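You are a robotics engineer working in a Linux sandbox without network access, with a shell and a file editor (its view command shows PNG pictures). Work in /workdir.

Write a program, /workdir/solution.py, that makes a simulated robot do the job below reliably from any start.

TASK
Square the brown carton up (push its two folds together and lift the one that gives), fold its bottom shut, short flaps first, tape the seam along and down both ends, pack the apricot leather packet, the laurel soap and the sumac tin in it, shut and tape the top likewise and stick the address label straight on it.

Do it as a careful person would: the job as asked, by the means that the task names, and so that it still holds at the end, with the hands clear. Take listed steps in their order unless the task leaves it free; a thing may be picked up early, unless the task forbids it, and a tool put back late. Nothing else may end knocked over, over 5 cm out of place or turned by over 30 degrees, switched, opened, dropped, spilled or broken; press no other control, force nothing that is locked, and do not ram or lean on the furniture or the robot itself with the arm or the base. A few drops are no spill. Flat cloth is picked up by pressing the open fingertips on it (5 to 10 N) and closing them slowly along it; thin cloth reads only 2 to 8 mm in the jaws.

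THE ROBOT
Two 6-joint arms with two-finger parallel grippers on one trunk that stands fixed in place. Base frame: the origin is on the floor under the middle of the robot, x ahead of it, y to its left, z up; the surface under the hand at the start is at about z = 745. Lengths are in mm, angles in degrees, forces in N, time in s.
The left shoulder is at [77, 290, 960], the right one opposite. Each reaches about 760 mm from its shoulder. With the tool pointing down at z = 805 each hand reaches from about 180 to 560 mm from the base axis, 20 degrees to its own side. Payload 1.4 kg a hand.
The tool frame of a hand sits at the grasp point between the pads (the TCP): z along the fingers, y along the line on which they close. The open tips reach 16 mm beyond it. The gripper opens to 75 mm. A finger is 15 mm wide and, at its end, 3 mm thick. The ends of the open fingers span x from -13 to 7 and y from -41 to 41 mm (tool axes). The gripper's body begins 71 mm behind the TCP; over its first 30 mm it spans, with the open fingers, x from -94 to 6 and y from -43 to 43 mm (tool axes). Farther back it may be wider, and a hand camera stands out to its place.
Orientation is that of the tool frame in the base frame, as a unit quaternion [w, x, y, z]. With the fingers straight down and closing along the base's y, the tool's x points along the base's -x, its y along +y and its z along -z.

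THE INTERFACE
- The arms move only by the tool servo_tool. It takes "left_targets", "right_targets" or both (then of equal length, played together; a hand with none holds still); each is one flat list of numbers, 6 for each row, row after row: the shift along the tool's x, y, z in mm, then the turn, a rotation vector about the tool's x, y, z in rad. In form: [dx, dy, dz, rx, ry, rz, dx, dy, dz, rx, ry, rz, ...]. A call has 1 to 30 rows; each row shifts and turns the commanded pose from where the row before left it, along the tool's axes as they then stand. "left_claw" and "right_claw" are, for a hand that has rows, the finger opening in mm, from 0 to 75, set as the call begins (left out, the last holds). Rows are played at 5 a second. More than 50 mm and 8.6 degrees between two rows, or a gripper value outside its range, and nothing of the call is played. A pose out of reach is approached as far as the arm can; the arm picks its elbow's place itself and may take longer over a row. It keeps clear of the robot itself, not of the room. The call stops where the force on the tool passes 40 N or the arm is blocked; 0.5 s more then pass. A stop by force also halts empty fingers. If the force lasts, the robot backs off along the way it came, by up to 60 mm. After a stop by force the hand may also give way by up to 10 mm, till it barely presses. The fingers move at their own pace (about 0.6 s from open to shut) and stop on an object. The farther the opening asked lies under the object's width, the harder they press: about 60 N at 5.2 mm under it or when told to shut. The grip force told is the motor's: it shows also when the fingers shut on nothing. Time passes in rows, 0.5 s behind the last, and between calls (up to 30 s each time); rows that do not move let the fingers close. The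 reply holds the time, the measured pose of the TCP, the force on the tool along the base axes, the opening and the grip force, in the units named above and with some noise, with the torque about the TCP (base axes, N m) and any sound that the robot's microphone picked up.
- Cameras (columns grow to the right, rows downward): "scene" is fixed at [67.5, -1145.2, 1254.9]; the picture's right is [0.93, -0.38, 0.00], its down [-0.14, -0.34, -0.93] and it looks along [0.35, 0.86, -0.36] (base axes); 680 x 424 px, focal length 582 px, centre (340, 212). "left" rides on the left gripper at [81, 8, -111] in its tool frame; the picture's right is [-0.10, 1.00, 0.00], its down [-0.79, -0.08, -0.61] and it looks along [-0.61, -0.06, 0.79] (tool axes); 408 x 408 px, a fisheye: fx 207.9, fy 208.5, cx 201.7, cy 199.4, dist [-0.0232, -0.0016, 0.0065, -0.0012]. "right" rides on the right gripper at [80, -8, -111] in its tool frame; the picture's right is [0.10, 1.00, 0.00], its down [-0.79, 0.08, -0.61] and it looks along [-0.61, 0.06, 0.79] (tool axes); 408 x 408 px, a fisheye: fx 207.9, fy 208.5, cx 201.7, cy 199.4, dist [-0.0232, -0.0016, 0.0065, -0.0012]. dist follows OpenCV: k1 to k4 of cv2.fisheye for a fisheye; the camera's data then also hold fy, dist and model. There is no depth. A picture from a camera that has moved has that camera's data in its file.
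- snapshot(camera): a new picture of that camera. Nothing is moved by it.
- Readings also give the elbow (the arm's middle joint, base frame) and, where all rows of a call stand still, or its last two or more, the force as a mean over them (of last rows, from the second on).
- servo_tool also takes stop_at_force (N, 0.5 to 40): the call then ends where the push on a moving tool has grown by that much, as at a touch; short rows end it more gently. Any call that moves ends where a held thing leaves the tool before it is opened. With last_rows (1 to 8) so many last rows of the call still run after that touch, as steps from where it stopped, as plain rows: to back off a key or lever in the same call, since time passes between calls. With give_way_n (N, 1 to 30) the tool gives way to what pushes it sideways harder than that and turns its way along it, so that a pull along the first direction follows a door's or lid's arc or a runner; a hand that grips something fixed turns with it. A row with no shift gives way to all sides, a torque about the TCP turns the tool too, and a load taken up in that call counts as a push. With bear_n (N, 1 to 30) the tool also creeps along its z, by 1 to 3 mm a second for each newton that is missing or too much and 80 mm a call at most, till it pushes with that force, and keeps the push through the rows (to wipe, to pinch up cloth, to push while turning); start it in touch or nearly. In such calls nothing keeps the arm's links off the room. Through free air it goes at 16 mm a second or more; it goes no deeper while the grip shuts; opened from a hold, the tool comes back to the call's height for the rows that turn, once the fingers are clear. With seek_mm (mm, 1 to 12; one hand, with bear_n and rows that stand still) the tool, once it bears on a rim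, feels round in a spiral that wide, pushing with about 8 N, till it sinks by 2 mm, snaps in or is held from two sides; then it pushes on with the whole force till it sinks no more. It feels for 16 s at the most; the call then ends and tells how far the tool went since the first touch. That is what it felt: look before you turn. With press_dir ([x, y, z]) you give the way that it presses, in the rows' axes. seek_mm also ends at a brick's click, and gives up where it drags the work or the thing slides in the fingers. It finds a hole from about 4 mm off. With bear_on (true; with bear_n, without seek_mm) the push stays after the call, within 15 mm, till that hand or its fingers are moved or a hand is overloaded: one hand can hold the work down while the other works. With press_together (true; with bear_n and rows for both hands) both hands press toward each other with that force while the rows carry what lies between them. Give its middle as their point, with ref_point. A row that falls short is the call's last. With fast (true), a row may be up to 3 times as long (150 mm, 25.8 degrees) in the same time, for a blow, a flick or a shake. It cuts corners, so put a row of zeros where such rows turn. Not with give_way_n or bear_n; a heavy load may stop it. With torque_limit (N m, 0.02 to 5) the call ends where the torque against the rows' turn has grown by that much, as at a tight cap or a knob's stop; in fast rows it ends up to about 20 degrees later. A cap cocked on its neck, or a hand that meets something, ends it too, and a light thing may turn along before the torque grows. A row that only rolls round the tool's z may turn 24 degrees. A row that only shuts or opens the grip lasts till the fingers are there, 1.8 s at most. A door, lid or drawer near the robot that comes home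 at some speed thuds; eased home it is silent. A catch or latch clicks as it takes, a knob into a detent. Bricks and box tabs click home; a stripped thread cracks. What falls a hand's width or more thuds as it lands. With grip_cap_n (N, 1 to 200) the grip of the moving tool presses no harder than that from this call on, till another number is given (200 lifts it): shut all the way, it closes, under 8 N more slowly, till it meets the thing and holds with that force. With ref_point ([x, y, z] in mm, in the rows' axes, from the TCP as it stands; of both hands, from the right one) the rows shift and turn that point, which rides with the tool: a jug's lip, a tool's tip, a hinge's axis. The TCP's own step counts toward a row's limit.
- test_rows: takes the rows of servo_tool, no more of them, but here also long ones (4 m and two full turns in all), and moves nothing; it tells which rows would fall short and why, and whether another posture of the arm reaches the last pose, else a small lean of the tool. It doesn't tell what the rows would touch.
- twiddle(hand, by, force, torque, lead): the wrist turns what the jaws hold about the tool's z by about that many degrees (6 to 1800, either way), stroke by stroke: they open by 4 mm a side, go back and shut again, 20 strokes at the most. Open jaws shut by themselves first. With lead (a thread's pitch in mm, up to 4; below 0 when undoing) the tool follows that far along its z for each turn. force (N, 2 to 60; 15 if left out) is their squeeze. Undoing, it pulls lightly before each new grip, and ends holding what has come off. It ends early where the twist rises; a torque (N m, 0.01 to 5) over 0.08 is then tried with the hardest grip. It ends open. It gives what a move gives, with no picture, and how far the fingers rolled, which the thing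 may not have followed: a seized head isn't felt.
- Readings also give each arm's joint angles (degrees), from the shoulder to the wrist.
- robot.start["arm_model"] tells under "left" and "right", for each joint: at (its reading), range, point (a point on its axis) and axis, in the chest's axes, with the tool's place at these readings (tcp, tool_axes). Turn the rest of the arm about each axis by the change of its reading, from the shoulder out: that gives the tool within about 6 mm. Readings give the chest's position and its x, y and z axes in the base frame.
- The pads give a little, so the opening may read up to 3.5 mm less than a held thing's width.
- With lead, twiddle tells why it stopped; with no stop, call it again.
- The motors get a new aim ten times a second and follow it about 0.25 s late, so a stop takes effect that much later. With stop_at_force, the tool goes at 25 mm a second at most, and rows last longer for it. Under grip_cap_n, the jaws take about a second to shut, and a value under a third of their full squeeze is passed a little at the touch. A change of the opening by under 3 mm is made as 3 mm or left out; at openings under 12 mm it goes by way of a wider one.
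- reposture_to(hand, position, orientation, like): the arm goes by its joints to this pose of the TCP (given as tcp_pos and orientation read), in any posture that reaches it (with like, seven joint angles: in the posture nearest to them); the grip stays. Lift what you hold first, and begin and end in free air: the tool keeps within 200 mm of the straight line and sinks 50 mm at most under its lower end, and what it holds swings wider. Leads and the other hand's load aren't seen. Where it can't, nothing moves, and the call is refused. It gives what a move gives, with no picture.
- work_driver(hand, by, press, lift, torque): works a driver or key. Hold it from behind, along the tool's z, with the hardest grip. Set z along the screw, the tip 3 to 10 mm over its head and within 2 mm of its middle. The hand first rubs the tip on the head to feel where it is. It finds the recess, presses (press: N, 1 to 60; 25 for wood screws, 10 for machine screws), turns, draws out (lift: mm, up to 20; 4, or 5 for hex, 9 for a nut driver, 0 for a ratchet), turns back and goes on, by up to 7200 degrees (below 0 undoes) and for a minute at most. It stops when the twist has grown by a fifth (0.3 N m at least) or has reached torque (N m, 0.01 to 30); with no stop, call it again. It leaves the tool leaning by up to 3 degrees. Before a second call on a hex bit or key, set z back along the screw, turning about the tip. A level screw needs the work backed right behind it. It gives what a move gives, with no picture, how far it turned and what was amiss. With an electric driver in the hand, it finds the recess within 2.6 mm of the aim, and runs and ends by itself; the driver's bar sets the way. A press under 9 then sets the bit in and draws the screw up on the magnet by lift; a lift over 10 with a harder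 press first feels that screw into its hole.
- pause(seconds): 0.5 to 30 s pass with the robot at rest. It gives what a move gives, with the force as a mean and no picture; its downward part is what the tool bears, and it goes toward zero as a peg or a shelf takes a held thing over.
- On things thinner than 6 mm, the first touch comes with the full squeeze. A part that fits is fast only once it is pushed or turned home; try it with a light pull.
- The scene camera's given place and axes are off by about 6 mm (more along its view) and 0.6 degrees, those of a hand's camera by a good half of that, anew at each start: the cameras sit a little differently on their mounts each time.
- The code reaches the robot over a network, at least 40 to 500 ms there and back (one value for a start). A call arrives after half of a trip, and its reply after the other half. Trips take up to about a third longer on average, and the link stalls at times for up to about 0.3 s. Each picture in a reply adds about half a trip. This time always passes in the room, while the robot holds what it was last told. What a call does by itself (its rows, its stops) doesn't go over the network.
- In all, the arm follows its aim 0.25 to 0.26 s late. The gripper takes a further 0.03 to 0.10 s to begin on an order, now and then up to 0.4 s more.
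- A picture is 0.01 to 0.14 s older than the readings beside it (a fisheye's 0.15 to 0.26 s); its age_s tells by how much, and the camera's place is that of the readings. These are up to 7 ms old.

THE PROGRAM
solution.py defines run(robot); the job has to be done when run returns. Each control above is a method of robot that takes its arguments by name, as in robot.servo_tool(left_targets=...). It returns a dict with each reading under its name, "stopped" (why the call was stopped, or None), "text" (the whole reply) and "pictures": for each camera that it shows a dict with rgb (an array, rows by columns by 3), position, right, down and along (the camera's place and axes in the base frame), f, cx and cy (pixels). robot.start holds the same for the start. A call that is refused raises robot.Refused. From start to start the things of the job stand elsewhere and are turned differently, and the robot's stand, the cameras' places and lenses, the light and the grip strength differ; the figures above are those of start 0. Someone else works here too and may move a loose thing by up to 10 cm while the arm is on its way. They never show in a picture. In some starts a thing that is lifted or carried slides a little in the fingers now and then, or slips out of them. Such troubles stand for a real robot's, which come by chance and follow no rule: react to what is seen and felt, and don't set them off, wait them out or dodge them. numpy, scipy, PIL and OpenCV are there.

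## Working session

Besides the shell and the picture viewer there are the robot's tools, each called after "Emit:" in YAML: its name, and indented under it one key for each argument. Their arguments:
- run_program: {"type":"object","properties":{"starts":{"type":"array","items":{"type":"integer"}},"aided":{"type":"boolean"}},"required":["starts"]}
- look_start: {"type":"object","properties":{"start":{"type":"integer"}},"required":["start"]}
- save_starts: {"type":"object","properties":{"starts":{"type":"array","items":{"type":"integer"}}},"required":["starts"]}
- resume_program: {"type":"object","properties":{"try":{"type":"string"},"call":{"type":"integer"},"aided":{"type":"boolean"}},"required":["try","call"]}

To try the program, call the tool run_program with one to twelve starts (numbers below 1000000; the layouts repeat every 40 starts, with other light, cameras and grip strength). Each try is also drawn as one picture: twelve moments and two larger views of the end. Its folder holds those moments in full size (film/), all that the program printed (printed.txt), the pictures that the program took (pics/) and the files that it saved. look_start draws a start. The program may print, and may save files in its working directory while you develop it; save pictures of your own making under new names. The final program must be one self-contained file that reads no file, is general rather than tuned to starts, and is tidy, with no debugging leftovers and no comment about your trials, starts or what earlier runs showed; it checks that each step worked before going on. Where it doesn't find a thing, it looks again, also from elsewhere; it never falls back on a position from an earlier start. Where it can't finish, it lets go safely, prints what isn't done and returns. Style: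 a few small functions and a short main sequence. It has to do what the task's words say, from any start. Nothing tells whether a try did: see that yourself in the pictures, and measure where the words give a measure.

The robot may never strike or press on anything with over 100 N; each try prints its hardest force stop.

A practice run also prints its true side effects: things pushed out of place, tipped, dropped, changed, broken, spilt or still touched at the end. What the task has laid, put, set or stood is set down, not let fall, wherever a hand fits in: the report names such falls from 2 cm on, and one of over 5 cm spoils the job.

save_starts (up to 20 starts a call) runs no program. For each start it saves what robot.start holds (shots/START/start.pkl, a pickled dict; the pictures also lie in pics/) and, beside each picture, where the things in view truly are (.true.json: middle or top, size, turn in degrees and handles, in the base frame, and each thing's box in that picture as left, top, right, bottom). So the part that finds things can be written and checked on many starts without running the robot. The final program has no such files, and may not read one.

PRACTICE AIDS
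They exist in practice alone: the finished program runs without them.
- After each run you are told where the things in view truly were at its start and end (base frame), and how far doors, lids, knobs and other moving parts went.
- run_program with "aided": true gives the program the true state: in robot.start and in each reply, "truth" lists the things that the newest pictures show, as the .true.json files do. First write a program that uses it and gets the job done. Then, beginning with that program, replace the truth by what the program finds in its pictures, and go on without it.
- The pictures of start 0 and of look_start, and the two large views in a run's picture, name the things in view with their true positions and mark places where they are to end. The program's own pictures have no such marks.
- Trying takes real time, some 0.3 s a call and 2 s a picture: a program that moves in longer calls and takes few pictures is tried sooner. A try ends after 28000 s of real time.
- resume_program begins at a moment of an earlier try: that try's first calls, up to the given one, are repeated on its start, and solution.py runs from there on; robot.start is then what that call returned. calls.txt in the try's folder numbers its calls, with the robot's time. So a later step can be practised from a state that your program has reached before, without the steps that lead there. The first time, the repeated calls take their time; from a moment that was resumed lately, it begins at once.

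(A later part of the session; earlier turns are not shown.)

```bash
cd /workdir && cat src/f_square.py src/g_fold.py
```

```text
# ---------------------------------------------------------------- squaring the carton up

def facing(C, bearing, tilt, roll=0):
    """A hand's orientation, with its bearing counted from the way the lying carton's top points."""
    return C[:3, :3] @ hand(90 + bearing, tilt, roll)


def at_edge(C, v, z, opening=28, tilt=48):
    """The right hand with its lower fingertip at the near edge of the flat carton C."""
    R = facing(C, 15, tilt, -90)
    return tip(at(C, [115, v, z]), R, y=-np.sign(R[2, 1]) * (opening / 2 + 1.5))


def at_flap(C, depth, z, corner=0, skew=25):
    """The right hand on the upper long flap, bent up, when the walls have opened to this corner angle."""
    p = [115, -55.5, z + 9] + rx(-44) @ [0, -depth, 0] + ry(-corner) @ [150, 0, 0] - [150, 0, 0]
    return tip(at(C, p), C[:3, :3] @ rx(-44) @ rz(skew) @ hand(90, 90, -90))


def on_flat(C, z):
    """The left hand on the middle of the flat carton."""
    return tip(at(C, [60, 5, z]), facing(C, -25, 25))


def at_left_fold(C, u, z, lean, v=0):
    return tip(at(C, [u, v, z]), C[:3, :3] @ ry(-lean) @ hand(90, 10))


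def at_right_fold(C, corner, lean, slide=0.0):
    R = C[:3, :3] @ ry(-lean) @ hand(90, np.interp(lean, [12, 40], [15, 32]))
    edge = [110 + slide + BOARD * np.sin(np.radians(corner)), 5, BOARD + 2] + ry(-corner) @ [150, 0, 0]
    return pose(at(C, edge) - R @ [-1, 4.5, -2], R)


def see_flat(bot):
    C = bot.known["carton"]
    views = [peek(bot, side, at(C, [u, -20, 0]), 300) for side, u in zip(SIDES, (-30, 190))]
    C, score, quality = find(views, "carton", near=C[:2, 3], reach=(330, 400))
    print("flat", C[:2, 3], heading(C[:3, 0]).round(), round(score, 2), round(quality, 2))
    if score < 0.8 or quality < 0.35:
        raise Trouble("the flat carton is not to be seen")
    return note(bot, "carton", C)


def handiness(bot, C):
    """The least room that the flat carton and the hands that open it would have at C."""
    poses = {"left": [on_flat(C, 50), at_left_fold(C, -126, 12, 5), at_left_fold(C, -104, 5, 14, -40)],
             "right": [at_edge(C, -143, 0), at_flap(C, 40, 0, 48), shifted(at_right_fold(C, 7, 10, 14), 6 * UP),
                       at_right_fold(C, 148, 40, 135)]}
    rim = at(C, outline(THINGS["carton"][3][:1])[0])
    return min(bot.spaces(rim, ("table", "carton")).min() + 8,
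               *[bot.ease(side, [T], ("table", "carton", other(side))) for side in SIDES for T in poses[side]])


def roomy_place(bot, C):
    """The place near C where the flat carton can best be opened."""
    def worth(T):
        return min(handiness(bot, T), 20) - np.dot(gap(C, T), (0.02, 0.05))

    rng, best = np.random.default_rng(0), pose([465, C[1, 3], TABLE], rz(-82))
    most = worth(best)
    for scale in np.geomspace(40, 4, 300):
        T = moved(best, rng.normal(0, scale * np.array([0.6, 1, 0.25, 0])))
        most, best = max((most, best), (worth(T), T), key=lambda pair: pair[0])
    print("roomy", best[:2, 3], heading(best[:3, 0]).round(), round(handiness(bot, best)), "now", round(handiness(bot, C)))
    return best


def slide_flat(bot, C, to):
    """Presses on the flat carton with both hands and slides it."""
    def hands(T, z):
        return {side: tip(at(T, [u, 0, z]), hand(bot.arm[side].bearing(at(C, [u, 0, 0])) / 2, 15), x=4)
                for side, u in zip(SIDES, (-30, 190))}

    bot.meet(**hands(C, 50), claws=(50, 50))
    bot.move(**hands(C, 11), speed=60)
    bot.move(**hands(C, 11), left_push=-4 * UP, right_push=-4 * UP, hold=1)
    ways = {side: hands(to, 0)[side][:3, 3] - T[:3, 3] for side, T in hands(C, 0).items()}
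    drag = {side + "_push": 1.6 * way / max(np.linalg.norm(way), 15) - 4 * UP for side, way in ways.items()}
    bot.move(**hands(blend(C, to, 0.15), 11), **drag, speed=30)
    bot.move(**hands(to, 11), speed=40, hold=2)
    snap(bot, "slid")
    bot.move(**hands(to, 11), left_push=0 * UP, right_push=0 * UP, hold=1)
    bot.move(**hands(to, 60), left_claw=0, right_claw=0)
    note(bot, "carton", to)


def lay_out(bot):
    """Slides the flat carton to where both hands can work on it."""
    bot.swing(left=REST, right=REST, left_claw=0, right_claw=0)
    C = see_flat(bot)
    to = roomy_place(bot, C)
    for _ in range(4):
        if handiness(bot, C) > min(handiness(bot, to) - 5, 10):
            return
        slide_flat(bot, C, to)
        C = see_flat(bot)


def pinch_back_flap(bot, C):
    """Hooks a finger under the upper long flap where it overhangs, pinches it and bends it up."""
    right = bot.arm["right"]
    bot.meet(on_flat(C, 50), at_edge(C, -143, 45), (50, 28))
    bot.move(left=on_flat(C, 22), right=at_edge(C, -143, 12))
    bot.move(left=on_flat(C, 9), right=at_edge(C, -143, -2), speed=30)
    bot.move(left=on_flat(C, 9), right=at_edge(C, -143, -2), left_push=-20 * UP, right_push=-2 * UP, hold=2)
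    z = right.true()[2, 3] - at_edge(C, -143, 0)[2, 3]
    bot.move(right=at_edge(C, -142, z + 2), right_push=0 * UP, speed=20)
    bot.move(right=at_edge(C, -126, z + 2), speed=20)
    bot.move(right=at_edge(C, -123, z + 7), right_push=6 * C[:3, 1], speed=10)
    bot.move(right=at_edge(C, -123, z + 12, 4), right_claw=0, right_push=4 * C[:3, 1] + 2 * UP, speed=15, hold=3)
    print("z", z, "width", right.width)
    for angle in (15, 30, 45, 60):
        along, normal = rx(-angle) @ [0, -1, 0], C[:3, :3] @ rx(-angle) @ UP
        bot.move(right=at_edge(C, -55.5 + 68 * along[1], z + 6 + 68 * along[2], 4, min(48, 90 - angle)),
                 right_push=5 * normal, speed=15)
    snap(bot, "bent")
    return z


def crack_open(bot):
    """Lifts the upper wall by its flap, so that the folds are no longer dead flat."""
    def fold(height):
        return at_left_fold(C, -104, height, 14, -40)

    C = bot.known["carton"]
    z = pinch_back_flap(bot, C)
    bot.move(right=at_flap(C, 68, z, skew=8), right_push=0 * UP, speed=20)
    bot.grip("right", 14)
    bot.move(right=at_flap(C, 40, z), speed=30)
    print("deep", bot.grip("right", 0))
    bot.move(left=back(bot.arm["left"].goal, 30), left_push=0 * UP, left_claw=0)
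    bot.move(left=[fold(40), fold(15)])
    bot.move(left=fold(5), left_push=-6 * UP, speed=30)
    for corner in (15, 30, 48):
        bot.move(right=at_flap(C, 40, z, corner), right_push=2 * C[:3, :3] @ ry(-corner) @ UP, speed=30)
    snap(bot, "lifted")
    bot.move(right=at_flap(C, 40, z, 18), right_push=0 * UP, speed=40)
    bot.grip("right", 30)
    bot.move(right=back(bot.arm["right"].goal, 50), left=fold(60), left_push=0 * UP, speed=60)
    see_tube(bot, C, 7)


def see_tube(bot, C, corner, spread=8):
    """Measures where the carton lies on its front wall, how far it is open and how far its flap is bent."""
    def model(x):
        return panels(tube(moved(C, x), corner + x[4]), (0, 0, -29 + x[5], 0), (0, 0, 0, 0), corner + x[4])

    bot.room["carton"] = model(np.zeros(6))
    views = [peek(bot, side, at(tube(C, corner), [u, 0, 90]), 300) for side, u in zip(SIDES, (-60, 60))]
    x, quality = fit(views, model, (spread, spread, spread / 2, 2, spread / 2, 8))
    bot.known.update(carton=moved(C, x * [1, 1, 1, 0, 0, 0]), corner=corner + x[4], bent=-29 + x[5])
    bot.room["carton"] = model(x)
    return quality


def push_folds(bot):
    """Pushes the two folds together and lifts the right one over, far enough for the walls to stay square."""
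    C, start = bot.known["carton"], bot.known["corner"]
    left, right = functools.partial(at_left_fold, C), functools.partial(at_right_fold, C)
    bot.meet(left(-126, 40, 5), shifted(right(start, 10, 14), 45 * UP), (0, 0))
    bot.move(left=left(-124, 0, 5), right=right(start, 10, 12), speed=40)
    bot.move(left=left(-114, 1, 5), right=right(start, 10), speed=20)
    for corner, force, lean, over in ((start + 2, 7, 5, 10), (20, 9, 5, 12), (40, 7, 5, 18), (65, 5.3, 15, 28),
                                      (92, 4.7, 35, 38)):
        push = force * C[:3, :3] @ unit(ry(-corner) @ [150, 0, 0] + [220, 0, 0])
        slide = 130 * (1 - np.cos(np.radians(corner))) * (corner > 30)
        bot.move(left=left(slide - 114, 1 if corner < 30 else 4, lean), right=right(corner, over, slide),
                 left_push=push * [1, 1, 0], right_push=-push, speed=40)
        snap(bot, corner)
    bot.move(left=left(slide - 114, 4, 35), right=right(96, 40, slide), left_push=0 * UP,
             right_push=-3.5 * C[:3, 0] - 8 * UP, speed=10)
    bot.move(left=[left(slide - 150, 50, 35), left(slide - 270, 190, 25)])
    for corner, side, down in ((110, 1.8, 8), (130, 1, 7), (148, 0, 6)):
        bot.move(right=right(corner, 40, slide), right_push=-side * C[:3, 0] - down * UP, speed=40, hold=2)
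    snap(bot, "over")
    bot.move(right=[right(corner, 40, slide) for corner in (130, 110, 90)], right_push=0 * UP, speed=60)
    bot.move(right=shifted(right(90, 30, slide + 30), 30 * UP))
    see_tube(bot, C @ pose([slide - 30, 0, 0]), 89, 16)


# ---------------------------------------------------------------- standing the carton up and folding its flaps

def pinch(F, skew, depth, along=0.0, camera=-1):
    """The pose of a hand that holds the flap F from above; its camera is on this side, its tips lean the other way."""
    z = ry(camera * skew) @ -UP
    return F @ tip([along, -BOARD / 2, depth], axes(z, [camera, 0, 0]))


def note_box(bot, B, upper, lower=None, corner=None):
    known = bot.known
    known.update(box=B, upper=np.array(upper, float), lower=known["lower"] if lower is None else lower,
                 corner=known["corner"] if corner is None else corner)
    bot.room["carton"] = panels(B, known["upper"], known["lower"], known["corner"])


def see_box(bot, sides=SIDES, spread=8, bend=6):
    """Measures where the carton stands, how square it is and how its upper flaps stand."""
    def model(x):
        return panels(moved(B, x), upper + x[5:], lower, corner + x[4])

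    B, upper, lower, corner = (bot.known[key] for key in ("box", "upper", "lower", "corner"))
    views = look_round(bot, at(B, [0, 0, 50]), sides)
    x, quality = fit(views, model, (spread, spread, spread / 2, 2, 4, *[bend] * 4))
    note_box(bot, moved(B, x), upper + x[5:], corner=corner + x[4])
    return quality


def stand_up(bot):
    """Takes the carton by its bent flap and stands it on its top flaps, bottom up."""
    def holding(B, sag=0):
        return pinch(flap(B, "left", bent - sag, corner), 38, 38)

    corner, bent = bot.known["corner"], bot.known["bent"]
    start, end = tube(bot.known["carton"], corner), pose([385, -78, TABLE + 130.5], rz(14))
    bot.meet(back(holding(start), 70), REST, (50, None))
    bot.move(left=holding(start), speed=60)
    print("grip", bot.grip("left", 0, 6, grip_cap_n=30))
    bot.arm["left"].carry(0.8, at(inv(holding(start)), start[:3, 3]))
    way, turns = [], [heading(B[:3, 0]) for B in (start, end)]
    for s in np.linspace(0, 1, 9):
        B = pose(blend(start, end, s)[:3, 3] + np.sin(np.pi * s) * np.array([-40, 60, 0]),
                 rz(turns[0] + s ** 1.5 * (turns[1] - turns[0])) @ rx(90 - 90 * s))
        B[2, 3] = TABLE + 30 + np.abs(B[2, :3]) @ [114, 79, 131]
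        way.append(holding(B, 4 * s))
    bot.move(left=way, speed=100, spin=25, hold=3)
    bot.move(left=shifted(holding(end, 2), 3 * UP), speed=30)
    bot.arm["left"].carry()
    bot.move(left=shifted(holding(end), 2 * UP), hold=2)
    bot.grip("left", 40, grip_cap_n=200)
    bot.move(left=back(holding(end), 60))
    note_box(bot, end, (0, 0, bent, 0), (0, 0, 0, 0))
    see_box(bot)


def hold_flap(bot, name, skew, camera, along=0):
    """Pinches an upper flap with the left hand, to keep the carton in its place."""
    B, upper, corner = (bot.known[key] for key in ("box", "upper", "corner"))
    grip = pinch(flap(B, name, upper[WALLS.index(name)], corner), skew, 41, along, camera)
    bot.meet(back(grip, 60), REST, (34, None))
    bot.move(left=grip, speed=60)
    if bot.grip("left", 0, 5) < 1.5:
        raise Trouble(f"the {name} flap is not between the fingers")


def let_go(bot, side, width=34, away=60):
    bot.move(**{side: bot.arm[side].goal, side + "_push": 0 * UP})
    bot.grip(side, width)
    bot.move(**{side: back(bot.arm[side].goal, away)})
    bot.arm[side].carry()


def error(arm):
    """How far the point where the hand pushes lies from where it is meant to be."""
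    return at(arm.true(), arm.contact) - at(arm.goal, arm.contact)


def bend(bot, side, name, turns, play=0):
    """Pushes a flap inward while the other hand holds the carton, keeps it there till it has set, and lets it back.

    The turns are the hand's bearing, tilt and roll at the start, half way and at the end. A short flap is pushed with
    shut fingers and folded far enough to spring back to level; a long one is pushed with one finger's pad.
    """
    def touch(angle):
        R = B[:3, :3] @ hand(*(np.interp(angle, [0, to / 2, to], values) for values in zip(*turns)))
        slack = play * np.clip((100 - angle) / 20, -1, 1) * np.clip(angle / 15, 0, 1) * B[:3, 0]
        return shifted(touching(flap(B, name, angle, corner), R, 56, 9 * short, finger, opening), give + slack)

    def press(angle, aside=0):
        """Tells by how many degrees the flap lags."""
        F, force = flap(B, name, angle, corner), np.interp(angle - upper[k], [0, 22, 90, 155], [0, 4.6, 4.6, 3.6])
        down = np.interp(angle, [-10, 15, 50], [0, 1.5 if short else 3, 0])
        push = F[:3, :3] @ [aside, -force * (1 if short else 1.5) - more, -down]
        if holder.width < 10:
            holder.contact = at(inv(holder.goal), at(touch(angle), pusher.contact))
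        if not bot.move(**{side: touch(angle), side + "_push": push, other(side): holder.goal,
                           other(side) + "_push": -push * [0.8, 0.8, 0]}, speed=45):
            raise Trouble(f"the {name} flap does not fold")
        moved_by = error(holder) * [1, 1, 0] - give
        give[:] += 0.7 * moved_by
        lag = (error(pusher) - moved_by) @ F[:3, 1]
        print(f"{angle:.0f}:{lag:.0f}", end=" ")
        return lag

    B, corner, upper = (bot.known[key] for key in ("box", "corner", "upper"))
    pusher, holder, k, more, give = bot.arm[side], bot.arm[other(side)], WALLS.index(name), 0, np.zeros(3)
    short, to, opening, finger = (True, 158, 0, 0) if k < 2 else (False, 90, 28, 1 if side == "left" else -1)
    pusher.carry(contact=(-1, finger * opening / 2, 14))
    if pusher.width < 10 and gap(pusher.goal, touch(upper[k]))[0] < 40:
        bot.grip(side, opening)
    else:
        bot.go(side, back(touch(upper[k] - 10), 35), opening)
    bot.move(**{side: touch(upper[k] - 10)}, speed=60)
    for angle in [*np.linspace(upper[k] + 10, to, int((to - upper[k]) / 14)), to]:
        lag = press(angle)
        for aside in (2.5, -2.5, 4, -4):
            if 93 < angle < 125 and lag > 9:
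                lag = press(angle, aside)
        more = np.clip(more + 0.08 * lag, -1.5, 2)
    bot.robot.pause(seconds=25)
    upper[k] = 0.6 * to
    note_box(bot, B, upper)
    way = [touch(angle) for angle in np.linspace(to, 0.6 * to - 12, 5)]
    bot.move(**{side: way[1], other(side): holder.goal}, left_push=0 * UP, right_push=0 * UP, speed=60)
    bot.move(**{side: way[2:] + [shifted(way[-1], 25 * UP)]}, speed=80)
    pusher.carry()
    snap(bot, "free")


def fold_short(bot):
    hold_flap(bot, "near", 44, 1, 18)
    bend(bot, "right", "far", [(4, 50, 0), (13, 19, 0), (0, 18, 0)])
    let_go(bot, "left")
    upright = bot.known["upper"][2] > -15
    hold_flap(bot, "left", 20 + 8 * upright, -1, 88 * upright)
    bend(bot, "right", "near", [(45, 14, -45) if upright else (0, 10, 0)] * 3, play=4)


def fold_long(bot):
    bend(bot, "right", "right", [(45, 32, -42)] * 3)
    B = bot.known["box"]
    stop = tip(at(B, [0, -85, 43]), B[:3, :3] @ hand(90, 37))
    bot.arm["right"].carry(contact=(-8, 0, 8))
    bot.go("right", shifted(stop, -25 * B[:3, 1]), 70)
    bot.move(right=stop, speed=50)
    bend(bot, "left", "left", [(-45, 30, 42)] * 3)
    bot.move(right=shifted(stop, -25 * B[:3, 1]))
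    bot.arm["right"].carry()
    print(see_box(bot), bot.known["upper"], bot.known["corner"])
```

```bash
cd /workdir && cat src/h_tape.py src/i_turn.py
```

```text
# ---------------------------------------------------------------- taping

ROLLER = np.array([103, -59, 34.0])
GUN_BALLS = [(0, 0, 34, 56), (103, -59, 22, 13), (103, -59, 46, 13), (70, -35, 12, 22), (70, -35, 45, 20),
             *[(x, -27.5, 32, 20) for x in (-90, -120, -150, -172)]]
HOLD = 22
GUN_GRIP = tip([-72, -27.5, 12], ry(-45) @ DOWN)


def hold_gun(bot, held):
    """Notes how the gun lies in the right hand."""
    bot.known["held"] = held
    bot.arm["right"].carry(4.0, at(held, [-10, -10, 30]), at(held, ROLLER), [(*at(held, b[:3]), b[3]) for b in GUN_BALLS])


def rolling(bot, x, z, angle):
    """The right hand's pose with the gun's roller at this place over the seam and its nose down by the angle."""
    return bot.known["box"] @ pose([x, 0, z], ry(angle) @ rx(90)) @ pose(-ROLLER) @ inv(bot.known["held"])


def handle_rim(view):
    """The outline of the gun's red handle, whose end fills the middle of the right camera's picture."""
    red = cv2.morphologyEx(np.uint8(shades(view)[..., 0] > 0.4), cv2.MORPH_OPEN, np.ones((5, 5)))
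    rims = [rim for rim in cv2.findContours(red, cv2.RETR_EXTERNAL, cv2.CHAIN_APPROX_NONE)[0] if len(rim) > 250]
    if not rims or view.opening < 15:
        raise Trouble("the tape gun is not in the hand")
    return max(rims, key=cv2.contourArea)


def check_gun(bot):
    """Measures how far the gun has turned and slid in the fingers since it was gripped; returns the picture too."""
    def slid(x):
        return pose(R=ry(x[0] - 1)) @ held @ pose([x[1] - 1, 0, 0])

    def misfit(x):
        return [cv2.pointPolygonTest(rim, uv, True) for uv in view.pixels(at(view.hand @ slid(x), points)).tolist()]

    view, (held, points), x = bot.look("right"), bot.known["gripped"], np.ones(2)
    rim = handle_rim(view)
    view.covered = [cv2.convexHull(rim)]
    for scale in (20, 2):
        x = least_squares(misfit, x, loss="cauchy", f_scale=scale, diff_step=0.05).x
    print("slid", x - 1)
    hold_gun(bot, slid(x))
    return abs(x[0] - 1), view


def lift_gun(bot):
    G = see(bot, "right", "gun")
    bot.go("right", shifted(G @ GUN_GRIP, 60 * UP), 50)
    bot.settle("right", shifted(G @ GUN_GRIP, 35 * UP))
    bot.move(right=G @ GUN_GRIP, speed=50, hold=2)
    bot.grip("right", 0, 7)
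    view = bot.look("right")
    eye, held = inv(G) @ view.T, inv(view.hand) @ G
    rays = view.bearings(handle_rim(view)[::6, 0]) @ eye[:3, :3].T
    bot.known["gripped"] = held, rays * (-182 - eye[0, 3]) / rays[:, :1] + eye[:3, 3]
    hold_gun(bot, held)
    del bot.room["gun"]
    bot.move(right=shifted(G @ GUN_GRIP, 90 * UP), speed=60)
    bot.go("right", shifted(rolling(bot, 60, 50, 50), -170 * bot.known["box"][:3, 1]), hold=2)


def take_gun(bot):
    """Takes the gun by its handle and stands it up; takes it anew if it turns in the fingers."""
    lift_gun(bot)
    for _ in range(3):
        if check_gun(bot)[0] < 2:
            return
        put_gun(bot)
        lift_gun(bot)


def put_gun(bot):
    """Lays the gun back where it lay."""
    G, arm = bot.known["gun"], bot.arm["right"]
    bot.go("right", shifted(G @ inv(bot.known["held"]), 70 * UP), hold=2)
    check_gun(bot)
    down = G @ inv(bot.known["held"])
    bot.move(right=shifted(down, 15 * UP), speed=50, hold=2)
    snap(bot, "over")
    bot.move(right=shifted(down, 2 * UP), speed=20, hold=1)
    arm.carry()
    bot.move(right=down, hold=3)
    snap(bot, "down")
    bot.grip("right", 50)
    bot.move(right=shifted(down, 70 * UP), speed=80)
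    note(bot, "gun", G)


def hold_down(bot, x, bearing, tilt, steps):
    """Presses on the top with the left hand's open fingertips, one on each long flap."""
    def on(z):
        return tip(at(B, [x, 0, z]), B[:3, :3] @ hand(bearing, tilt), x=4)

    B = bot.known["box"]
    bot.go("left", on(steps[0][0] + 25), 75)
    bot.arm["left"].carry(contact=(4, 0, 16))
    for z, force in steps:
        bot.move(left=on(z), left_push=-force * UP, speed=30, hold=1)
    note_box(bot, B, [90] * 4)


def lift_off(bot):
    left = bot.arm["left"]
    bot.move(left=left.goal, left_push=0 * UP, hold=1)
    bot.move(left=[shifted(left.goal, bot.known["box"][:3, :3] @ by) for by in ([-10, 10, 14], [-20, 140, 35])], speed=80)
    left.carry()


def roll(bot, x, z, angle, along=0, up=0, tries=1):
    """Leads the roller to a place over the seam with this push, and tells where it got to."""
    B, left, right, off = bot.known["box"], bot.arm["left"], bot.arm["right"], np.zeros(3)
    brace = dict(left=left.goal, left_push=B[:3, :3] @ [-0.4 * along, 0, -HOLD]) if left.push.any() else {}
    for _ in range(tries):
        aim = shifted(rolling(bot, x, z, angle), B[:3, :3] @ [-off[0], bot.known["aside"], -off[2]])
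        if not bot.move(right=aim, right_push=B[:3, :3] @ [along, 0, up], speed=30, spin=15, hold=2, **brace):
            raise Trouble("the tape gun is stuck")
        got = at(inv(B) @ right.true(), right.contact)
        bot.known["aside"] = np.clip(bot.known["aside"] - 0.7 * got[1], -25, 25)
        off = (got - [x, 0, z]) * [along == 0, 0, up == 0] * 0.8
        print(bot.robot.n, np.array([x, z, angle]), got, right.felt() @ B[:3, :3])
    return got


def lay_tape(bot, where, way):
    """Presses the roller along the way, and listens for the tape coming off its roll."""
    bot.heard = ""
    for x, z, angle, along, up in way:
        got = roll(bot, x, z, angle, along, up, 2 if up == 0 else 1)
        if np.abs(got - [x, 0, z]).max() > 22:
            raise Trouble(f"the roller has lost {where}")
    if "rip" not in bot.heard:
        print(f"no tape is laid on {where}")


def see_seam(bot):
    """Measures the carton from the hand that holds the gun, so that the arm's errors drop out."""
    def model(x):
        return panels(moved(B, x), [90] * 4, bot.known["lower"], bot.known["corner"])

    B = bot.known["box"]
    x, quality = fit([check_gun(bot)[1]], model, (7, 7, 1.5, 5))
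    if quality < 0.3:
        raise Trouble("the seam is not to be seen")
    note_box(bot, moved(B, x), [90] * 4)


def tape_far_end(bot):
    hold_down(bot, -78, -25, 31, ((100, 0), (86, 5), (74, 9), (63, 13), (60, HOLD)))
    bot.go("right", rolling(bot, 160, 10, 66), hold=3)
    see_seam(bot)
    roll(bot, 138, 4, 73, tries=2)
    end = roll(bot, 126, 4, 76, -2, tries=2)[0]
    lay_tape(bot, "the far end", [(end - 3, z, angle, -5.5, 0) for z, angle in ((4, 76), (26, 72), (46, 68))])
    snap(bot, "far")
    roll(bot, end, 52, 65, -1)
    roll(bot, end + 2, 76, 64)
    return end - 11.5


def tape_seam(bot, edge):
    for x in np.arange(edge - 12, edge - 40, -9):
        roll(bot, x, 80, 65, tries=2)
        top = roll(bot, x, 71, 65, up=-2)[2]
        if top > 62:
            break
    lay_tape(bot, "the top", [(x, top, 65, -1, -7), (x - 28, top, 66, -1.5, -9)])
    lift_off(bot)
    check_gun(bot)
    lay_tape(bot, "the top", [(x, top, angle, -0.5, -7.5) for x, angle in ((40, 50), (-30, 42), (-101, 42))])
    return top - 11.5


def tape_near_end(bot, top):
    hold_down(bot, 35, -70, 45, ((63, 0), (60, HOLD)))
    roll(bot, -108, top + 12, 41, up=-2)
    for x in (-130, -140, -150):
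        roll(bot, x, top + 10, 40)
        if roll(bot, x, top - 9, 39)[2] < top + 3:
            break
    end = roll(bot, -127, top - 9, 39, 1.5, tries=2)[0]
    lay_tape(bot, "the near end", [(end + 2, top - down, angle, 5.5, 0) for down, angle in ((9, 39), (28, 39), (46, 40))])
    return end


def cut_tape(bot, end, top):
    """Tips the blade onto the tape; if that does not part it, it parts as the gun is drawn away."""
    bot.heard = ""
    for out, angle in ((-2, 48), (0, 55), (4, 62), (8, 68)):
        if "snap" not in bot.heard:
            roll(bot, end - out, top - 44, angle, 4)
    snap(bot, "cut")
    roll(bot, end - 18, top - 40, 55)
    roll(bot, end - 18, top + 50, 50)
    roll(bot, end - 8, top + 95, 44)
    lift_off(bot)


def tape(bot):
    """Rolls one strip up the far wall, along the seam and down the near wall, and cuts it."""
    bot.known["aside"] = 0
    top = tape_seam(bot, tape_far_end(bot))
    cut_tape(bot, tape_near_end(bot, top), top)


# ---------------------------------------------------------------- turning the carton over

PLACE = pose([437, -70, TABLE + 59.3], rz(14))


def tumbling(bot, to, angle, s, lift):
    """The carton's pose part of the way to a place, while it tips forward, this far above the table."""
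    B, known = bot.known["box"], bot.known
    swing = wrap(heading(to[:3, 1]) - heading(B[:3, 1]))
    T = pose(B[:3, 3] + s * (to[:3, 3] - B[:3, 3]), rz(s * swing) @ B[:3, :3] @ ry(s * angle))
    lowest = outline(panels(T, known["upper"], known["lower"], known["corner"]))[0][:, 2].min()
    return shifted(T, (TABLE + lift - lowest) * UP)


def tipped(T, edge, angle):
    """The pose T tipped back by the angle about a crosswise edge."""
    return T @ pose(edge, ry(-angle)) @ pose(-np.array(edge))


def lay_on_end(bot):
    """Takes the carton between a pad of each hand, near an upper corner, and lets it turn onto its far end."""
    def hands(steps, out=0):
        ways = {side: [] for side in SIDES}
        for (T, angle), (side, sign, *rolls) in itertools.product(steps, (("left", 1, -30, -14), ("right", -1, -65, -15))):
            R = rz(heading(T[:3, 1]) - 90) @ ry(np.interp(angle, [0, 60], rolls)) @ hand(-90 * sign, 57, 90 * sign)
            ways[side].append(tip(at(T, [-88, (78.6 + out) * sign, 22]), R, y=-37.5 * np.sign(R[2, 1])))
        return ways

    def squeeze(T, force, down=0):
        return dict(left_push=-force * T[:3, 1] - down * UP, right_push=force * T[:3, 1] - down * UP)

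    B, end, edge = bot.known["box"], pose([525, -70, TABLE + 113.6], rz(-3) @ ry(90)), [113.6, 0, -130.5]
    start = {side: way[0] for side, way in hands([(B, 0)], 18).items()}
    for side, arm in bot.arm.items():
        arm.carry(contact=(-1, -37.5 * np.sign(start[side][2, 1]), 16))
    bot.meet(**start, claws=(75, 75))
    bot.move(**hands([(B, 0)]), speed=30)
    bot.move(**hands([(B, 0)]), **squeeze(B, 6), hold=3)
    tips = [at(arm.true(), arm.contact) for arm in bot.arm.values()]
    print("span", at(inv(B), tips))
    snap(bot, "grip")
    if abs((tips[0] - tips[1]) @ B[:3, 1] - 157) > 15:
        raise Trouble("the carton is not between the hands")
    way = [(tumbling(bot, tipped(end, edge, 30), 60, s, 10), 60 * s) for s in np.linspace(0, 1, 7)[1:]]
    bot.move(**hands(way[:3]), **squeeze(way[2][0], 6, -0.4), speed=50, spin=20)
    snap(bot, "mid")
    bot.move(**hands(way[3:]), **squeeze(end, 6, -0.4), speed=50, spin=20, hold=2)
    snap(bot, "up")
    bot.move(**hands([(tipped(end, edge, angle), 90) for angle in (30, 22, 15)]), **squeeze(end, 5), speed=40)
    snap(bot, "15")
    bot.move(**hands([(tipped(end, edge, angle), 90) for angle in (7, 0)]), **squeeze(end, 5, 1), speed=40, hold=2)
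    snap(bot, "end")
    bot.move(**hands([(end, 90)]), **squeeze(end, 0), hold=3)
    bot.move(**hands([(end, 90)], 18), speed=40)
    for arm in bot.arm.values():
        arm.carry()
    note_box(bot, end @ pose([0, 0, -18], ry(180)), [0] * 4, [90] * 4, 180 - bot.known["corner"])
    snap(bot, "free")


def set_upright(bot):
    """Takes the carton by a top flap and sets it on its bottom; for the last part it turns in a loose grip."""
    def holding(T, skew):
        return pinch(flap(T, "left", bot.known["upper"][2], bot.known["corner"]), skew, 41, 20)

    def tip_to(angle):
        return tipped(PLACE, [-113.6, 0, -59.3], angle)

    B = bot.known["box"]
    bot.meet(back(holding(B, -12), 48), REST, (40, None))
    bot.move(left=holding(B, -12), speed=50, hold=1)
    if bot.grip("left", 0, 6, grip_cap_n=30) < 1.5:
        raise Trouble("the flap is not between the fingers")
    bot.arm["left"].carry(0.8, at(inv(holding(B, -12)), B[:3, 3]))
    snap(bot, "gripped")
    bot.move(left=[holding(tumbling(bot, tip_to(32), 58, s, 20), -12) for s in np.linspace(0, 1, 6)], speed=80, spin=25)
    snap(bot, "tipped")
    bot.move(left=holding(tip_to(32), -12), speed=30)
    bot.arm["left"].carry()
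    bot.move(left=[holding(tip_to(angle), 20 - angle) for angle in (32, 24, 16)], left_push=-UP, speed=30, grip_cap_n=4)
    snap(bot, "pivot")
    bot.move(left=[holding(tip_to(angle), 20 - angle) for angle in (8, 0)], left_push=-2 * UP, speed=30, hold=2)
    snap(bot, "down")
    bot.move(left=holding(PLACE, 20), left_push=0 * UP, grip_cap_n=200, left_claw=34, hold=3)
    bot.move(left=back(holding(PLACE, 20), 60))
    note_box(bot, PLACE, bot.known["upper"])


def turn_over(bot):
    lay_on_end(bot)
    print(see_box(bot), bot.known["box"][:3, 3])
    set_upright(bot)
    print(see_box(bot), bot.known["box"][:3, 3], heading(bot.known["box"][:3, 0]))
```

```bash
cd /workdir && cat src/j_pack.py src/k_label.py dev/devkit.py dev/all.py dev/e39.py
```

```text
# ---------------------------------------------------------------- packing

# For each item: its hand, the turns it can be gripped at, its place in the carton, and the hand's pitch and slant there.
PACKING = {"packet": ("left", (0, 180), (0, -37), 0, -18),
           "soap": ("right", (0, 180, 90, 270), (-4, 30), 0, 14),
           "tin": ("right", (0, 25, -25, 50, -50), (64, 30), 34, 14)}


def around(p, R):
    """The pose of a hand that has the point p between its pads."""
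    return pose(p - R @ [-3, 0, 8], R)


def grip_for(bot, name):
    side, turns, _, pitch, _ = PACKING[name]
    T = bot.known[name] if name != "tin" else pose(bot.known[name][:3, 3])

    def ways():
        for slant, askew, tilt, about in itertools.product((0, 10, -10), (0, 18, -18), (pitch, 10, 20, 30), turns):
            grip = around(at(T, [0, 0, 17 + abs(slant) / 2]), T[:3, :3] @ rz(about + askew) @ rx(slant) @ hand(0, tilt))
            yield [grip, back(grip, 50), back(grip, 100)]

    return bot.choose(side, ways(), (name, "trays", "table"), enough=10)[0]


def pick(bot, side, name):
    """Takes an item, after making sure from just above it that it still lies there."""
    see(bot, side, name)
    for _ in range(4):
        before = bot.known[name]
        bot.go(side, back(grip_for(bot, name), 100), 75, hold=2)
        T, score, quality = find([bot.look(side)], name, near=before[:2, 3], reach=(200, 200))
        print(name, T[:3, 3], heading(T[:3, 0]).round(), round(score, 2), round(quality, 2))
        if gap(before, note(bot, name, T) if score > 0.75 else see(bot, side, name))[0] < 12:
            break
    grip = grip_for(bot, name)
    bot.settle(side, back(grip, 45))
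    bot.move(**{side: grip}, speed=60, hold=1)
    width = bot.grip(side, 0, 8, grip_cap_n=30)
    snap(bot, "gripped")
    del bot.room[name]
    bot.arm[side].carry(0.8, load=[(x, 0, 8, 27) for x in ((-32, 0, 32) if name == "packet" else (0,))])
    if width < 25:
        raise Dropped(f"the {name} is not between the fingers")
    bot.move(**{side: back(grip, 100)}, speed=80)


def way_in(bot, name):
    """Poses that lead an item from above the flaps down to its place."""
    side, _, (x, y), pitch, slant = PACKING[name]
    B = bot.known["box"]

    def ways():
        for lean in range(0, 41, 8):
            tipping = rz(bot.arm[side].bearing(B[:3, 3])) @ [0, -1, 0]
            yield [around(at(B, [x * near, y * near, z]), turn(tipping, lean * part) @ B[:3, :3] @ rx(slant) @ hand(0, pitch))
                   for z, near, part in ((185, 0.6, 1), (120, 0.7, 0.6), (60, 0.8, 0.15), (5, 1, 0), (-25, 1, 0))]

    return bot.choose(side, ways(), ("carton", "table"), enough=15)


def put_in(bot, side, name):
    way = way_in(bot, name)
    bot.go(side, way[0])
    bot.move(**{side: way[1:]}, speed=70, hold=1)
    snap(bot, "in")
    bot.arm[side].carry()
    bot.move(**{side: shifted(way[-1], -12 * UP)}, speed=25, hold=2)
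    if bot.arm[side].width < 25:
        raise Dropped(f"the {name} is no longer between the fingers")
    bot.grip(side, min(bot.arm[side].width + 11, 75), 5, grip_cap_n=200)
    bot.move(**{side: way[::-1]}, speed=80)
    snap(bot, "out", (side,))


def pack_item(bot, name):
    """Brings an item into the carton; if it slips out of the fingers, looks where it fell and takes it again."""
    side = PACKING[name][0]
    for _ in range(4):
        bot.go(other(side), REST)
        try:
            pick(bot, side, name)
            return put_in(bot, side, name)
        except Dropped as trouble:
            print(trouble)
            bot.arm[side].carry()
            below = bot.arm[side].true()
            bot.move(**{side: back(below, 60), side + "_claw": 60}, grip_cap_n=200)
            if (np.abs(at(inv(bot.known["box"]), below[:3, 3])[:2]) < [100, 65]).all():
                return
            note(bot, name, pose(below[:3, 3]))
    raise Trouble(f"the {name} keeps slipping out of the fingers")


def pack(bot):
    for name in ITEMS:
        pack_item(bot, name)
    print(see_box(bot), bot.known["box"][:3, 3], heading(bot.known["box"][:3, 0]))


# ---------------------------------------------------------------- the label

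SHEET = [lying(0, 0, 0, 62, 100, 0)]
# The pinches that let the left hand lay the label along the seam: the hand's angle to the label's length, and its roll.
PINCHES = [(-65, -90), (80, 90), (-80, -90), (-45, -90), (65, 90), (95, 90), (-40, 90), (-20, -90), (0, -90),
           (110, 90), (-95, -90), (122, 90), (-108, -90)]


def dipped(T, angle):
    """The pose of a level hand, one finger above the other, with its fingers pointing down by the angle."""
    return tip(at(T, [-1, 0, 16]), turn(np.cross(UP, T[:3, 2]), angle) @ T[:3, :3])


def take_label(bot):
    """Pinches the corner of the label's free end and peels it off; returns the label's pose in the hand."""
    def ways():
        for dip, (about, roll) in itertools.product((15, 25, 35, 45), PINCHES):
            corner = [np.clip(about / 3, -14, 14), np.interp(abs(about), [20, 45], [-34, -38]), 0]
            grip = dipped(tip(at(L, corner), L[:3, :3] @ hand(90 + about, 90, roll)), dip)
            way_in = unit(L[:3, 1] * 1.5 + grip[:3, 2] * [1, 1, 0] * (abs(about) < 100))
            yield [shifted(grip, -32 * way_in), grip, shifted(grip, L[:3, :3] @ [0, -25, 65])]

    see(bot, "left", "label")
    L = bot.known["label"] @ pose([0, 0, 78])
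    bot.grip("left", 30)
    bot.room["label"] = [block(L @ pose([0, 37, -36]), 120, 110, 75)]
    before, grip, after = bot.choose("left", ways(), enough=8)
    print("grip", (inv(L) @ grip)[:3, 2].round(2))
    bot.go("left", before)
    bot.settle("left", before)
    bot.move(left=grip, speed=30, hold=2)
    snap(bot, "in", ("left",))
    bot.grip("left", 0, 6)
    bot.move(left=after, speed=25)
    held = inv(tip(at(grip, [-1, 0, 16]), axes(grip[:3, 2] * [1, 1, 0], grip[:3, 0]))) @ L
    bot.arm["left"].carry(load=[(*at(held, [x, y, 0]), 18) for x in (-17, 17) for y in (-35, 0, 35)])
    snap(bot, "peeled", ("left",))
    return held


def lay_label(bot, held):
    """Holds the label over the left flap, sees with the other camera how it lies, and lowers it square to the seam."""
    def hands(dip):
        B = bot.known["box"]
        T = max((B @ pose([0, 39, 60], rz(about)) @ inv(held) for about in (90, -90)),
                key=lambda T: T[:3, 2] @ B[:3, :2] @ [0.4, -1])
        rise = 80 * rz(heading(T[:3, 2])) @ [1 - np.cos(np.radians(dip)), 0, np.sin(np.radians(dip))]
        return [shifted(dipped(T, dip), by) for by in (rise + 30 * UP, rise, 12 * UP)]

    left = bot.arm["left"]
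    load = left.load
    left.carry()
    way = bot.choose("left", map(hands, (16, 22, 30, 10)), enough=5, least=-5)
    dip = np.degrees(np.arcsin(-way[0][2, 2]))
    left.carry(load=load)
    bot.go("left", way[0])
    left.carry()
    bot.settle("left", way[0])
    views = [peek(bot, "right", at(bot.known["box"], [0, 20, 60]), 230, rolls) for rolls in ((50, 30), (-50, -30))]
    B, quality = locate(views, bot.known["box"], panels(np.eye(4), [90] * 4, [90] * 4, bot.known["corner"]))
    note_box(bot, B, [90] * 4)
    seen, sure = locate(views, left.true() @ held, SHEET, (6, 6, 5, 6))
    print("dip", dip, quality, sure)
    held[:] = inv(left.true()) @ seen
    held[1, 3] = 0
    way = hands(dip)
    bot.settle("left", way[0])
    bot.move(left=way[1], speed=25, hold=1)
    snap(bot, "touch", ("right",))
    bot.move(left=shifted(way[2], -12 * UP), speed=15, hold=2)
    snap(bot, "down", ("right",))
    return at(inv(B), at(way[2], [-1, 0, 16]))


def on_label(bot, x, z, turns=(20, 20, -20)):
    B = bot.known["box"]
    return tip(at(B, [x, 39, z]), B[:3, :3] @ hand(*turns), x=4)


def hand_over(bot, x):
    """Presses the label down at its free end, and takes the left hand off the other."""
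    left, right = bot.arm["left"], bot.arm["right"]
    bot.grip("right", 0)
    above, down = bot.choose("right", ([on_label(bot, x, z, (bearing, tilt, roll)) for z in (100, 60)]
                                       for tilt in (20, 32, 44) for bearing in (20, 55, 90) for roll in (0, -45, 45)),
                             ("carton",), enough=25)
    bot.go("right", above)
    right.carry(contact=(4, 0, 16))
    bot.move(right=down, speed=30)
    bot.move(right=down, right_push=-6 * UP, hold=2)
    snap(bot, "press", ("scene", "right"))
    bot.grip("left", 10)
    snap(bot, "open", ("right",))
    bot.move(left=shifted(left.goal, -35 * unit(left.goal[:3, 2] * [1, 1, 0])), speed=20)
    snap(bot, "out", ("scene", "right"))
    bot.move(left=shifted(left.goal, 30 * UP))
    bot.move(right=down, right_push=0 * UP, hold=1)
    bot.move(right=above, speed=40)
    bot.go("left", REST)


def smooth_label(bot, x):
    """Strokes the label flat from the end that is stuck."""
    way = np.sign(x)
    bot.go("right", on_label(bot, x, 95), 36)
    bot.move(right=on_label(bot, x, 60), speed=30)
    bot.move(right=on_label(bot, x, 59), right_push=-6 * UP, hold=1)
    for width, xs in ((36, (-48,)), (50, (48,)), (14, (-48, 48))):
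        bot.move(right=[on_label(bot, x * way, 59) for x in xs], right_claw=width, speed=35)
    bot.move(right=on_label(bot, 48 * way, 62), right_push=0 * UP, hold=1)
    bot.move(right=on_label(bot, 48 * way, 110))
    bot.arm["right"].carry()
    snap(bot, "done", ("scene", "right"))


def stick_label(bot):
    free_end = -30 * np.sign(lay_label(bot, take_label(bot))[0])
    hand_over(bot, free_end)
    smooth_label(bot, free_end)

# ---- development only
import pickle, os, time, traceback
np.set_printoptions(precision=1, suppress=True, linewidth=200)
class Spy:
    """counts calls, logs replies"""
    def __init__(s, robot): s.r = robot; s.start = robot.start; s.n = 0; s.log = []; s.last = {}; s.Refused = getattr(robot, 'Refused', Exception)
    def __getattr__(s, name):
        def call(**a):
            r = getattr(s.r, name)(**a); s.n += 1; s.last = r
            s.log.append((s.n, name, {k: v for k, v in r.items() if k != 'pictures'}))
            if r.get('stopped') or 'out of reach' in r['text']: print('  call', s.n, 'STOP', r['stopped'] or [l for l in r['text'].split('\n') if 'reach' in l])
            for l in r['text'].split('\n'):
                if 'sound' in l or 'heard' in l or 'microphone' in l: print('  call', s.n, l)
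            return r
        return call
VIEWS = []
_look = Robot.look
def _spy_look(self, name):
    v = _look(self, name); v.n = self.robot.n; v.name = name; v.truth = self.robot.last.get('truth'); v.hands = {s: a.true() for s, a in self.arm.items()}
    if v.arm: v.motors, v.sense, v.aim = v.arm.motors, v.arm.sense, v.arm.aim
    VIEWS.append(v); return v
Robot.look = _spy_look
_send = Robot.send
def _spy_send(self, steps, options):
    ok = _send(self, steps, options); self.robot.log[-1][2]['sent'] = {s: a.sent for s, a in self.arm.items()}
    return ok
Robot.send = _spy_send
def view_dict(v):
    d = dict(v.__dict__); d['arm'] = v.arm.side if v.arm else None; return d
def dump(g):
    pickle.dump(dict(views=[view_dict(v) for v in VIEWS], log=g.robot.log, arms={s: a.__dict__ for s, a in g.arm.items()}), open('log.pkl', 'wb'))
def checkpoint(g, name, **state):
    pickle.dump(dict(n=g.robot.n, arms={s: dict(a.__dict__) for s, a in g.arm.items()}, state=state, room=g.room, known=g.known), open(f'ck_{name}.pkl', 'wb'))
    print('checkpoint', name, 'at call', g.robot.n)
def fix_arm(a):
    a.twist = np.zeros((6, 4, 4)); a.twist[:, :3, :3] = np.cross(np.eye(3), a.axis[:, None]); a.twist[:, :3, 3] = np.cross(a.point, a.axis)
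    a.load = getattr(a, 'load', []); a.rise = getattr(a, 'rise', 0.); a.tint = getattr(a, 'tint', np.array([.24, .36, 4.58]))
def restore(robot, path):
    d = pickle.load(open(path, 'rb')); g = Robot.__new__(Robot); g.robot = Spy(robot); g.robot.n = d['n']; g.reply = robot.start; g.arm = {}; g.heard = ''
    g.room = Robot(robot).room if 'arm_model' in robot.start else Robot(type('S', (), dict(start=pickle.load(open('/workdir/shots/0/start.pkl', 'rb'))))).room
    g.room.update(d.get('room', {})); g.known = d.get('known', {})
    for s in SIDES:
        g.arm[s] = Arm.__new__(Arm); g.arm[s].push = np.zeros(3); g.arm[s].sense = np.zeros(6); g.arm[s].carry(); g.arm[s].__dict__.update(d['arms'][s])
        fix_arm(g.arm[s])
        if 'aim' not in d['arms'][s]: g.arm[s].aim = g.arm[s].aim_for(g.arm[s].row())
    return g, d['state']
def tell(g, tag=''):
    out = [tag]
    for s, a in g.arm.items():
        out.append(f"{s[0]} {a.true()[:3,3].round()} e{(a.true()[:3,3]-a.goal[:3,3]).round()} a{gap(a.true(),a.goal)[1]:.0f} F{a.force.round()} w{a.width:.0f}")
    print(g.robot.n, *out)
SHORT = {'back bottom flap': 'Bb', 'front bottom flap': 'Fb', 'left bottom flap': 'Lb', 'right bottom flap': 'Rb', 'back top flap': 'Bt', 'front top flap': 'Ft', 'left top flap': 'Lt', 'right top flap': 'Rt', 'left wall': 'L', 'right wall': 'R', 'back wall': 'B'}
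KNOWN = {}
def carton_truth(g, tag=''):
    out = []
    for t in g.robot.last.get('truth') or []:
        KNOWN[t['name']] = t
        n = t['name'].replace('brown carton', '').strip()
        if n in SHORT: out.append(f"{SHORT[n]}{t['now']:.0f}")
        elif n == '': out.append(f"C{np.array(t['centre']).astype(int)}y{t['yaw']:.0f}t{t.get('tilt')}")
    print('   ', tag, *sorted(out))
def snap(g, tag='', cams=('scene',)):
    for c in cams: v = g.look(c); v.tag = tag
    tell(g, tag); carton_truth(g)
def tip_at(g, s, x=-1.0, y=0.0): return at(g.arm[s].true(), [x, y, 16])

def aim(g, side, eye, target, up=(1, 0, 0), off=22):
    """tool pose whose camera is at eye and has the target 'off' degrees above the picture's centre"""
    z = unit(np.subtract(target, eye)); R = axes(z, -np.asarray(up, float)) @ ry(37.6 - off)
    return pose(np.asarray(eye, float) - R @ [81, 8 if side == 'left' else -8, -111], R)
def tell(g, tag=''):
    out = [tag]
    for s, a in g.arm.items():
        if s in QUIET: continue
        out.append(f"{s[0]} {at(a.true(), a.contact).round()} e{(at(a.true(), a.contact)-at(a.goal, a.contact)).round()} a{gap(a.true(),a.goal)[1]:.0f} P{a.felt()} w{a.width:.0f}")
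    print(g.robot.n, *out)
QUIET = set()
def carton_truth(g, tag='', seen={}):
    out = []
    for t in g.robot.last.get('truth') or []:
        KNOWN[t['name']] = t
        n = t['name'].replace('brown carton', '').strip()
        if n in SHORT: k, s = SHORT[n], f"{t['now']:.0f}"
        elif n == '' or 'tray' not in n and 'door' not in n and n != 'inside' and 'centre' in t: k, s = n[-5:] or 'C', f"{np.array(t['centre']).astype(int)}y{t.get('yaw',0):.0f}t{t.get('tilt')}"
        else: continue
        if seen.get(k) != s.replace('-0', '0'): out.append(k + s)
        seen[k] = s.replace('-0', '0')
    if out: print('   ', tag, *sorted(out))
_fit = fit
def fit(views, model, spread):
    x, q = _fit(views, model, spread); FITS.append(([v.n for v in views], model(x), model(0 * x)))
    if VERBOSE: print('      fit', [v.n for v in views][-4:], x, round(q, 2))
    return x, q
FITS = []; VERBOSE = True
_dump = dump
def dump(g):
    _dump(g); pickle.dump(FITS, open('fits.pkl', 'wb'))
def stages(robot, *steps, ck=None):
    global VERBOSE
    g = restore(robot, f'/workdir/runs/{ck}.pkl')[0] if ck else Robot(Spy(robot))
    try:
        for step in steps:
            VERBOSE = step is not survey
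            step(g); checkpoint(g, step.__name__); tell(g); carton_truth(g)
    except Trouble as e:
        print('TROUBLE', e, [f.name for f in traceback.extract_tb(e.__traceback__)][1:]); snap(g, 'trouble')
    finally: dump(g)
def best_view(g, side, p, normal, n=6000):
    """a posture whose camera sees the point p on a surface with this normal"""
    arm = g.arm[side]; lo, hi = arm.limits(); rng = np.random.default_rng(0); sgn = 1 if side == 'left' else -1
    def score(q):
        F = arm.chain(q)[0]; eye = F[:, :3, :3] @ [81, 8 * sgn, -111] + F[:, :3, 3]; d = p - eye; dist = np.linalg.norm(d, axis=1); d /= dist[:, None]
        loc = np.einsum('nij,ni->nj', F[:, :3, :3], d); off = np.degrees(np.arccos(loc @ unit([-.2, 0, .98])))
        return np.minimum(-(d @ normal), .8) / np.maximum(dist, 150) * 200 - np.maximum(off - 18, 0) * .02 - np.maximum(30 - g.clearance(side, q), 0) * .05
    q = rng.uniform(np.maximum(lo + 6, [-60, -50, 25, -80, 0, -115]), np.minimum(hi - 6, [80, 80, 160, 85, 180, 115]), (n, 6)); s = score(q)
    for sc in (10, 6, 3, 2):
        q = np.clip(np.repeat(q[np.argsort(-s)[:10]], 100, 0) + rng.normal(0, sc, (1000, 6)), np.maximum(lo + 6, [-90, -90, 25, -90, -90, -115]), hi - 6); s = score(q)
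    print('view score', s.max().round(2), q[s.argmax()].round()); return q[s.argmax()]
def inspect(g):
    """pictures of both end walls and the top"""
    B = g.known['box']; g.go('left', REST)
    for side, p, n in (('right', [-114, 0, 10], -B[:3, 0]), ('right', [114, 0, 10], B[:3, 0]), ('right', [0, 0, 59], UP)):
        try: g.go(side, best_view(g, side, at(B, p), n), hold=2); g.look(side).tag = 'inspect'
        except Trouble as e: print(e)
    print([t for t in g.robot.last.get('truth') or [] if 'address' in t['name']])
import builtins
_LOG = []
def print(*a, **k):
    if os.getcwd() == '/tmp': return builtins.print(*a, **k)
    if not _LOG: _LOG.append(open('dev.txt', 'w'))
    builtins.print(*a, **k, file=_LOG[0], flush=True)
    if a and str(a[0]).startswith('TROUBLE'): builtins.print(*a)
def fold_top(bot): fold_short(bot); fold_long(bot)
def fold_bottom(bot): fold_short(bot); fold_long(bot)
def tape_bottom(bot): take_gun(bot); tape(bot); put_gun(bot)
def tape_top(bot): take_gun(bot); tape(bot); put_gun(bot)
ALL = [survey, lay_out, crack_open, push_folds, stand_up, fold_bottom, tape_bottom, turn_over, pack, fold_top, tape_top, stick_label, inspect]
def run(robot): stages(robot, *ALL)
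```

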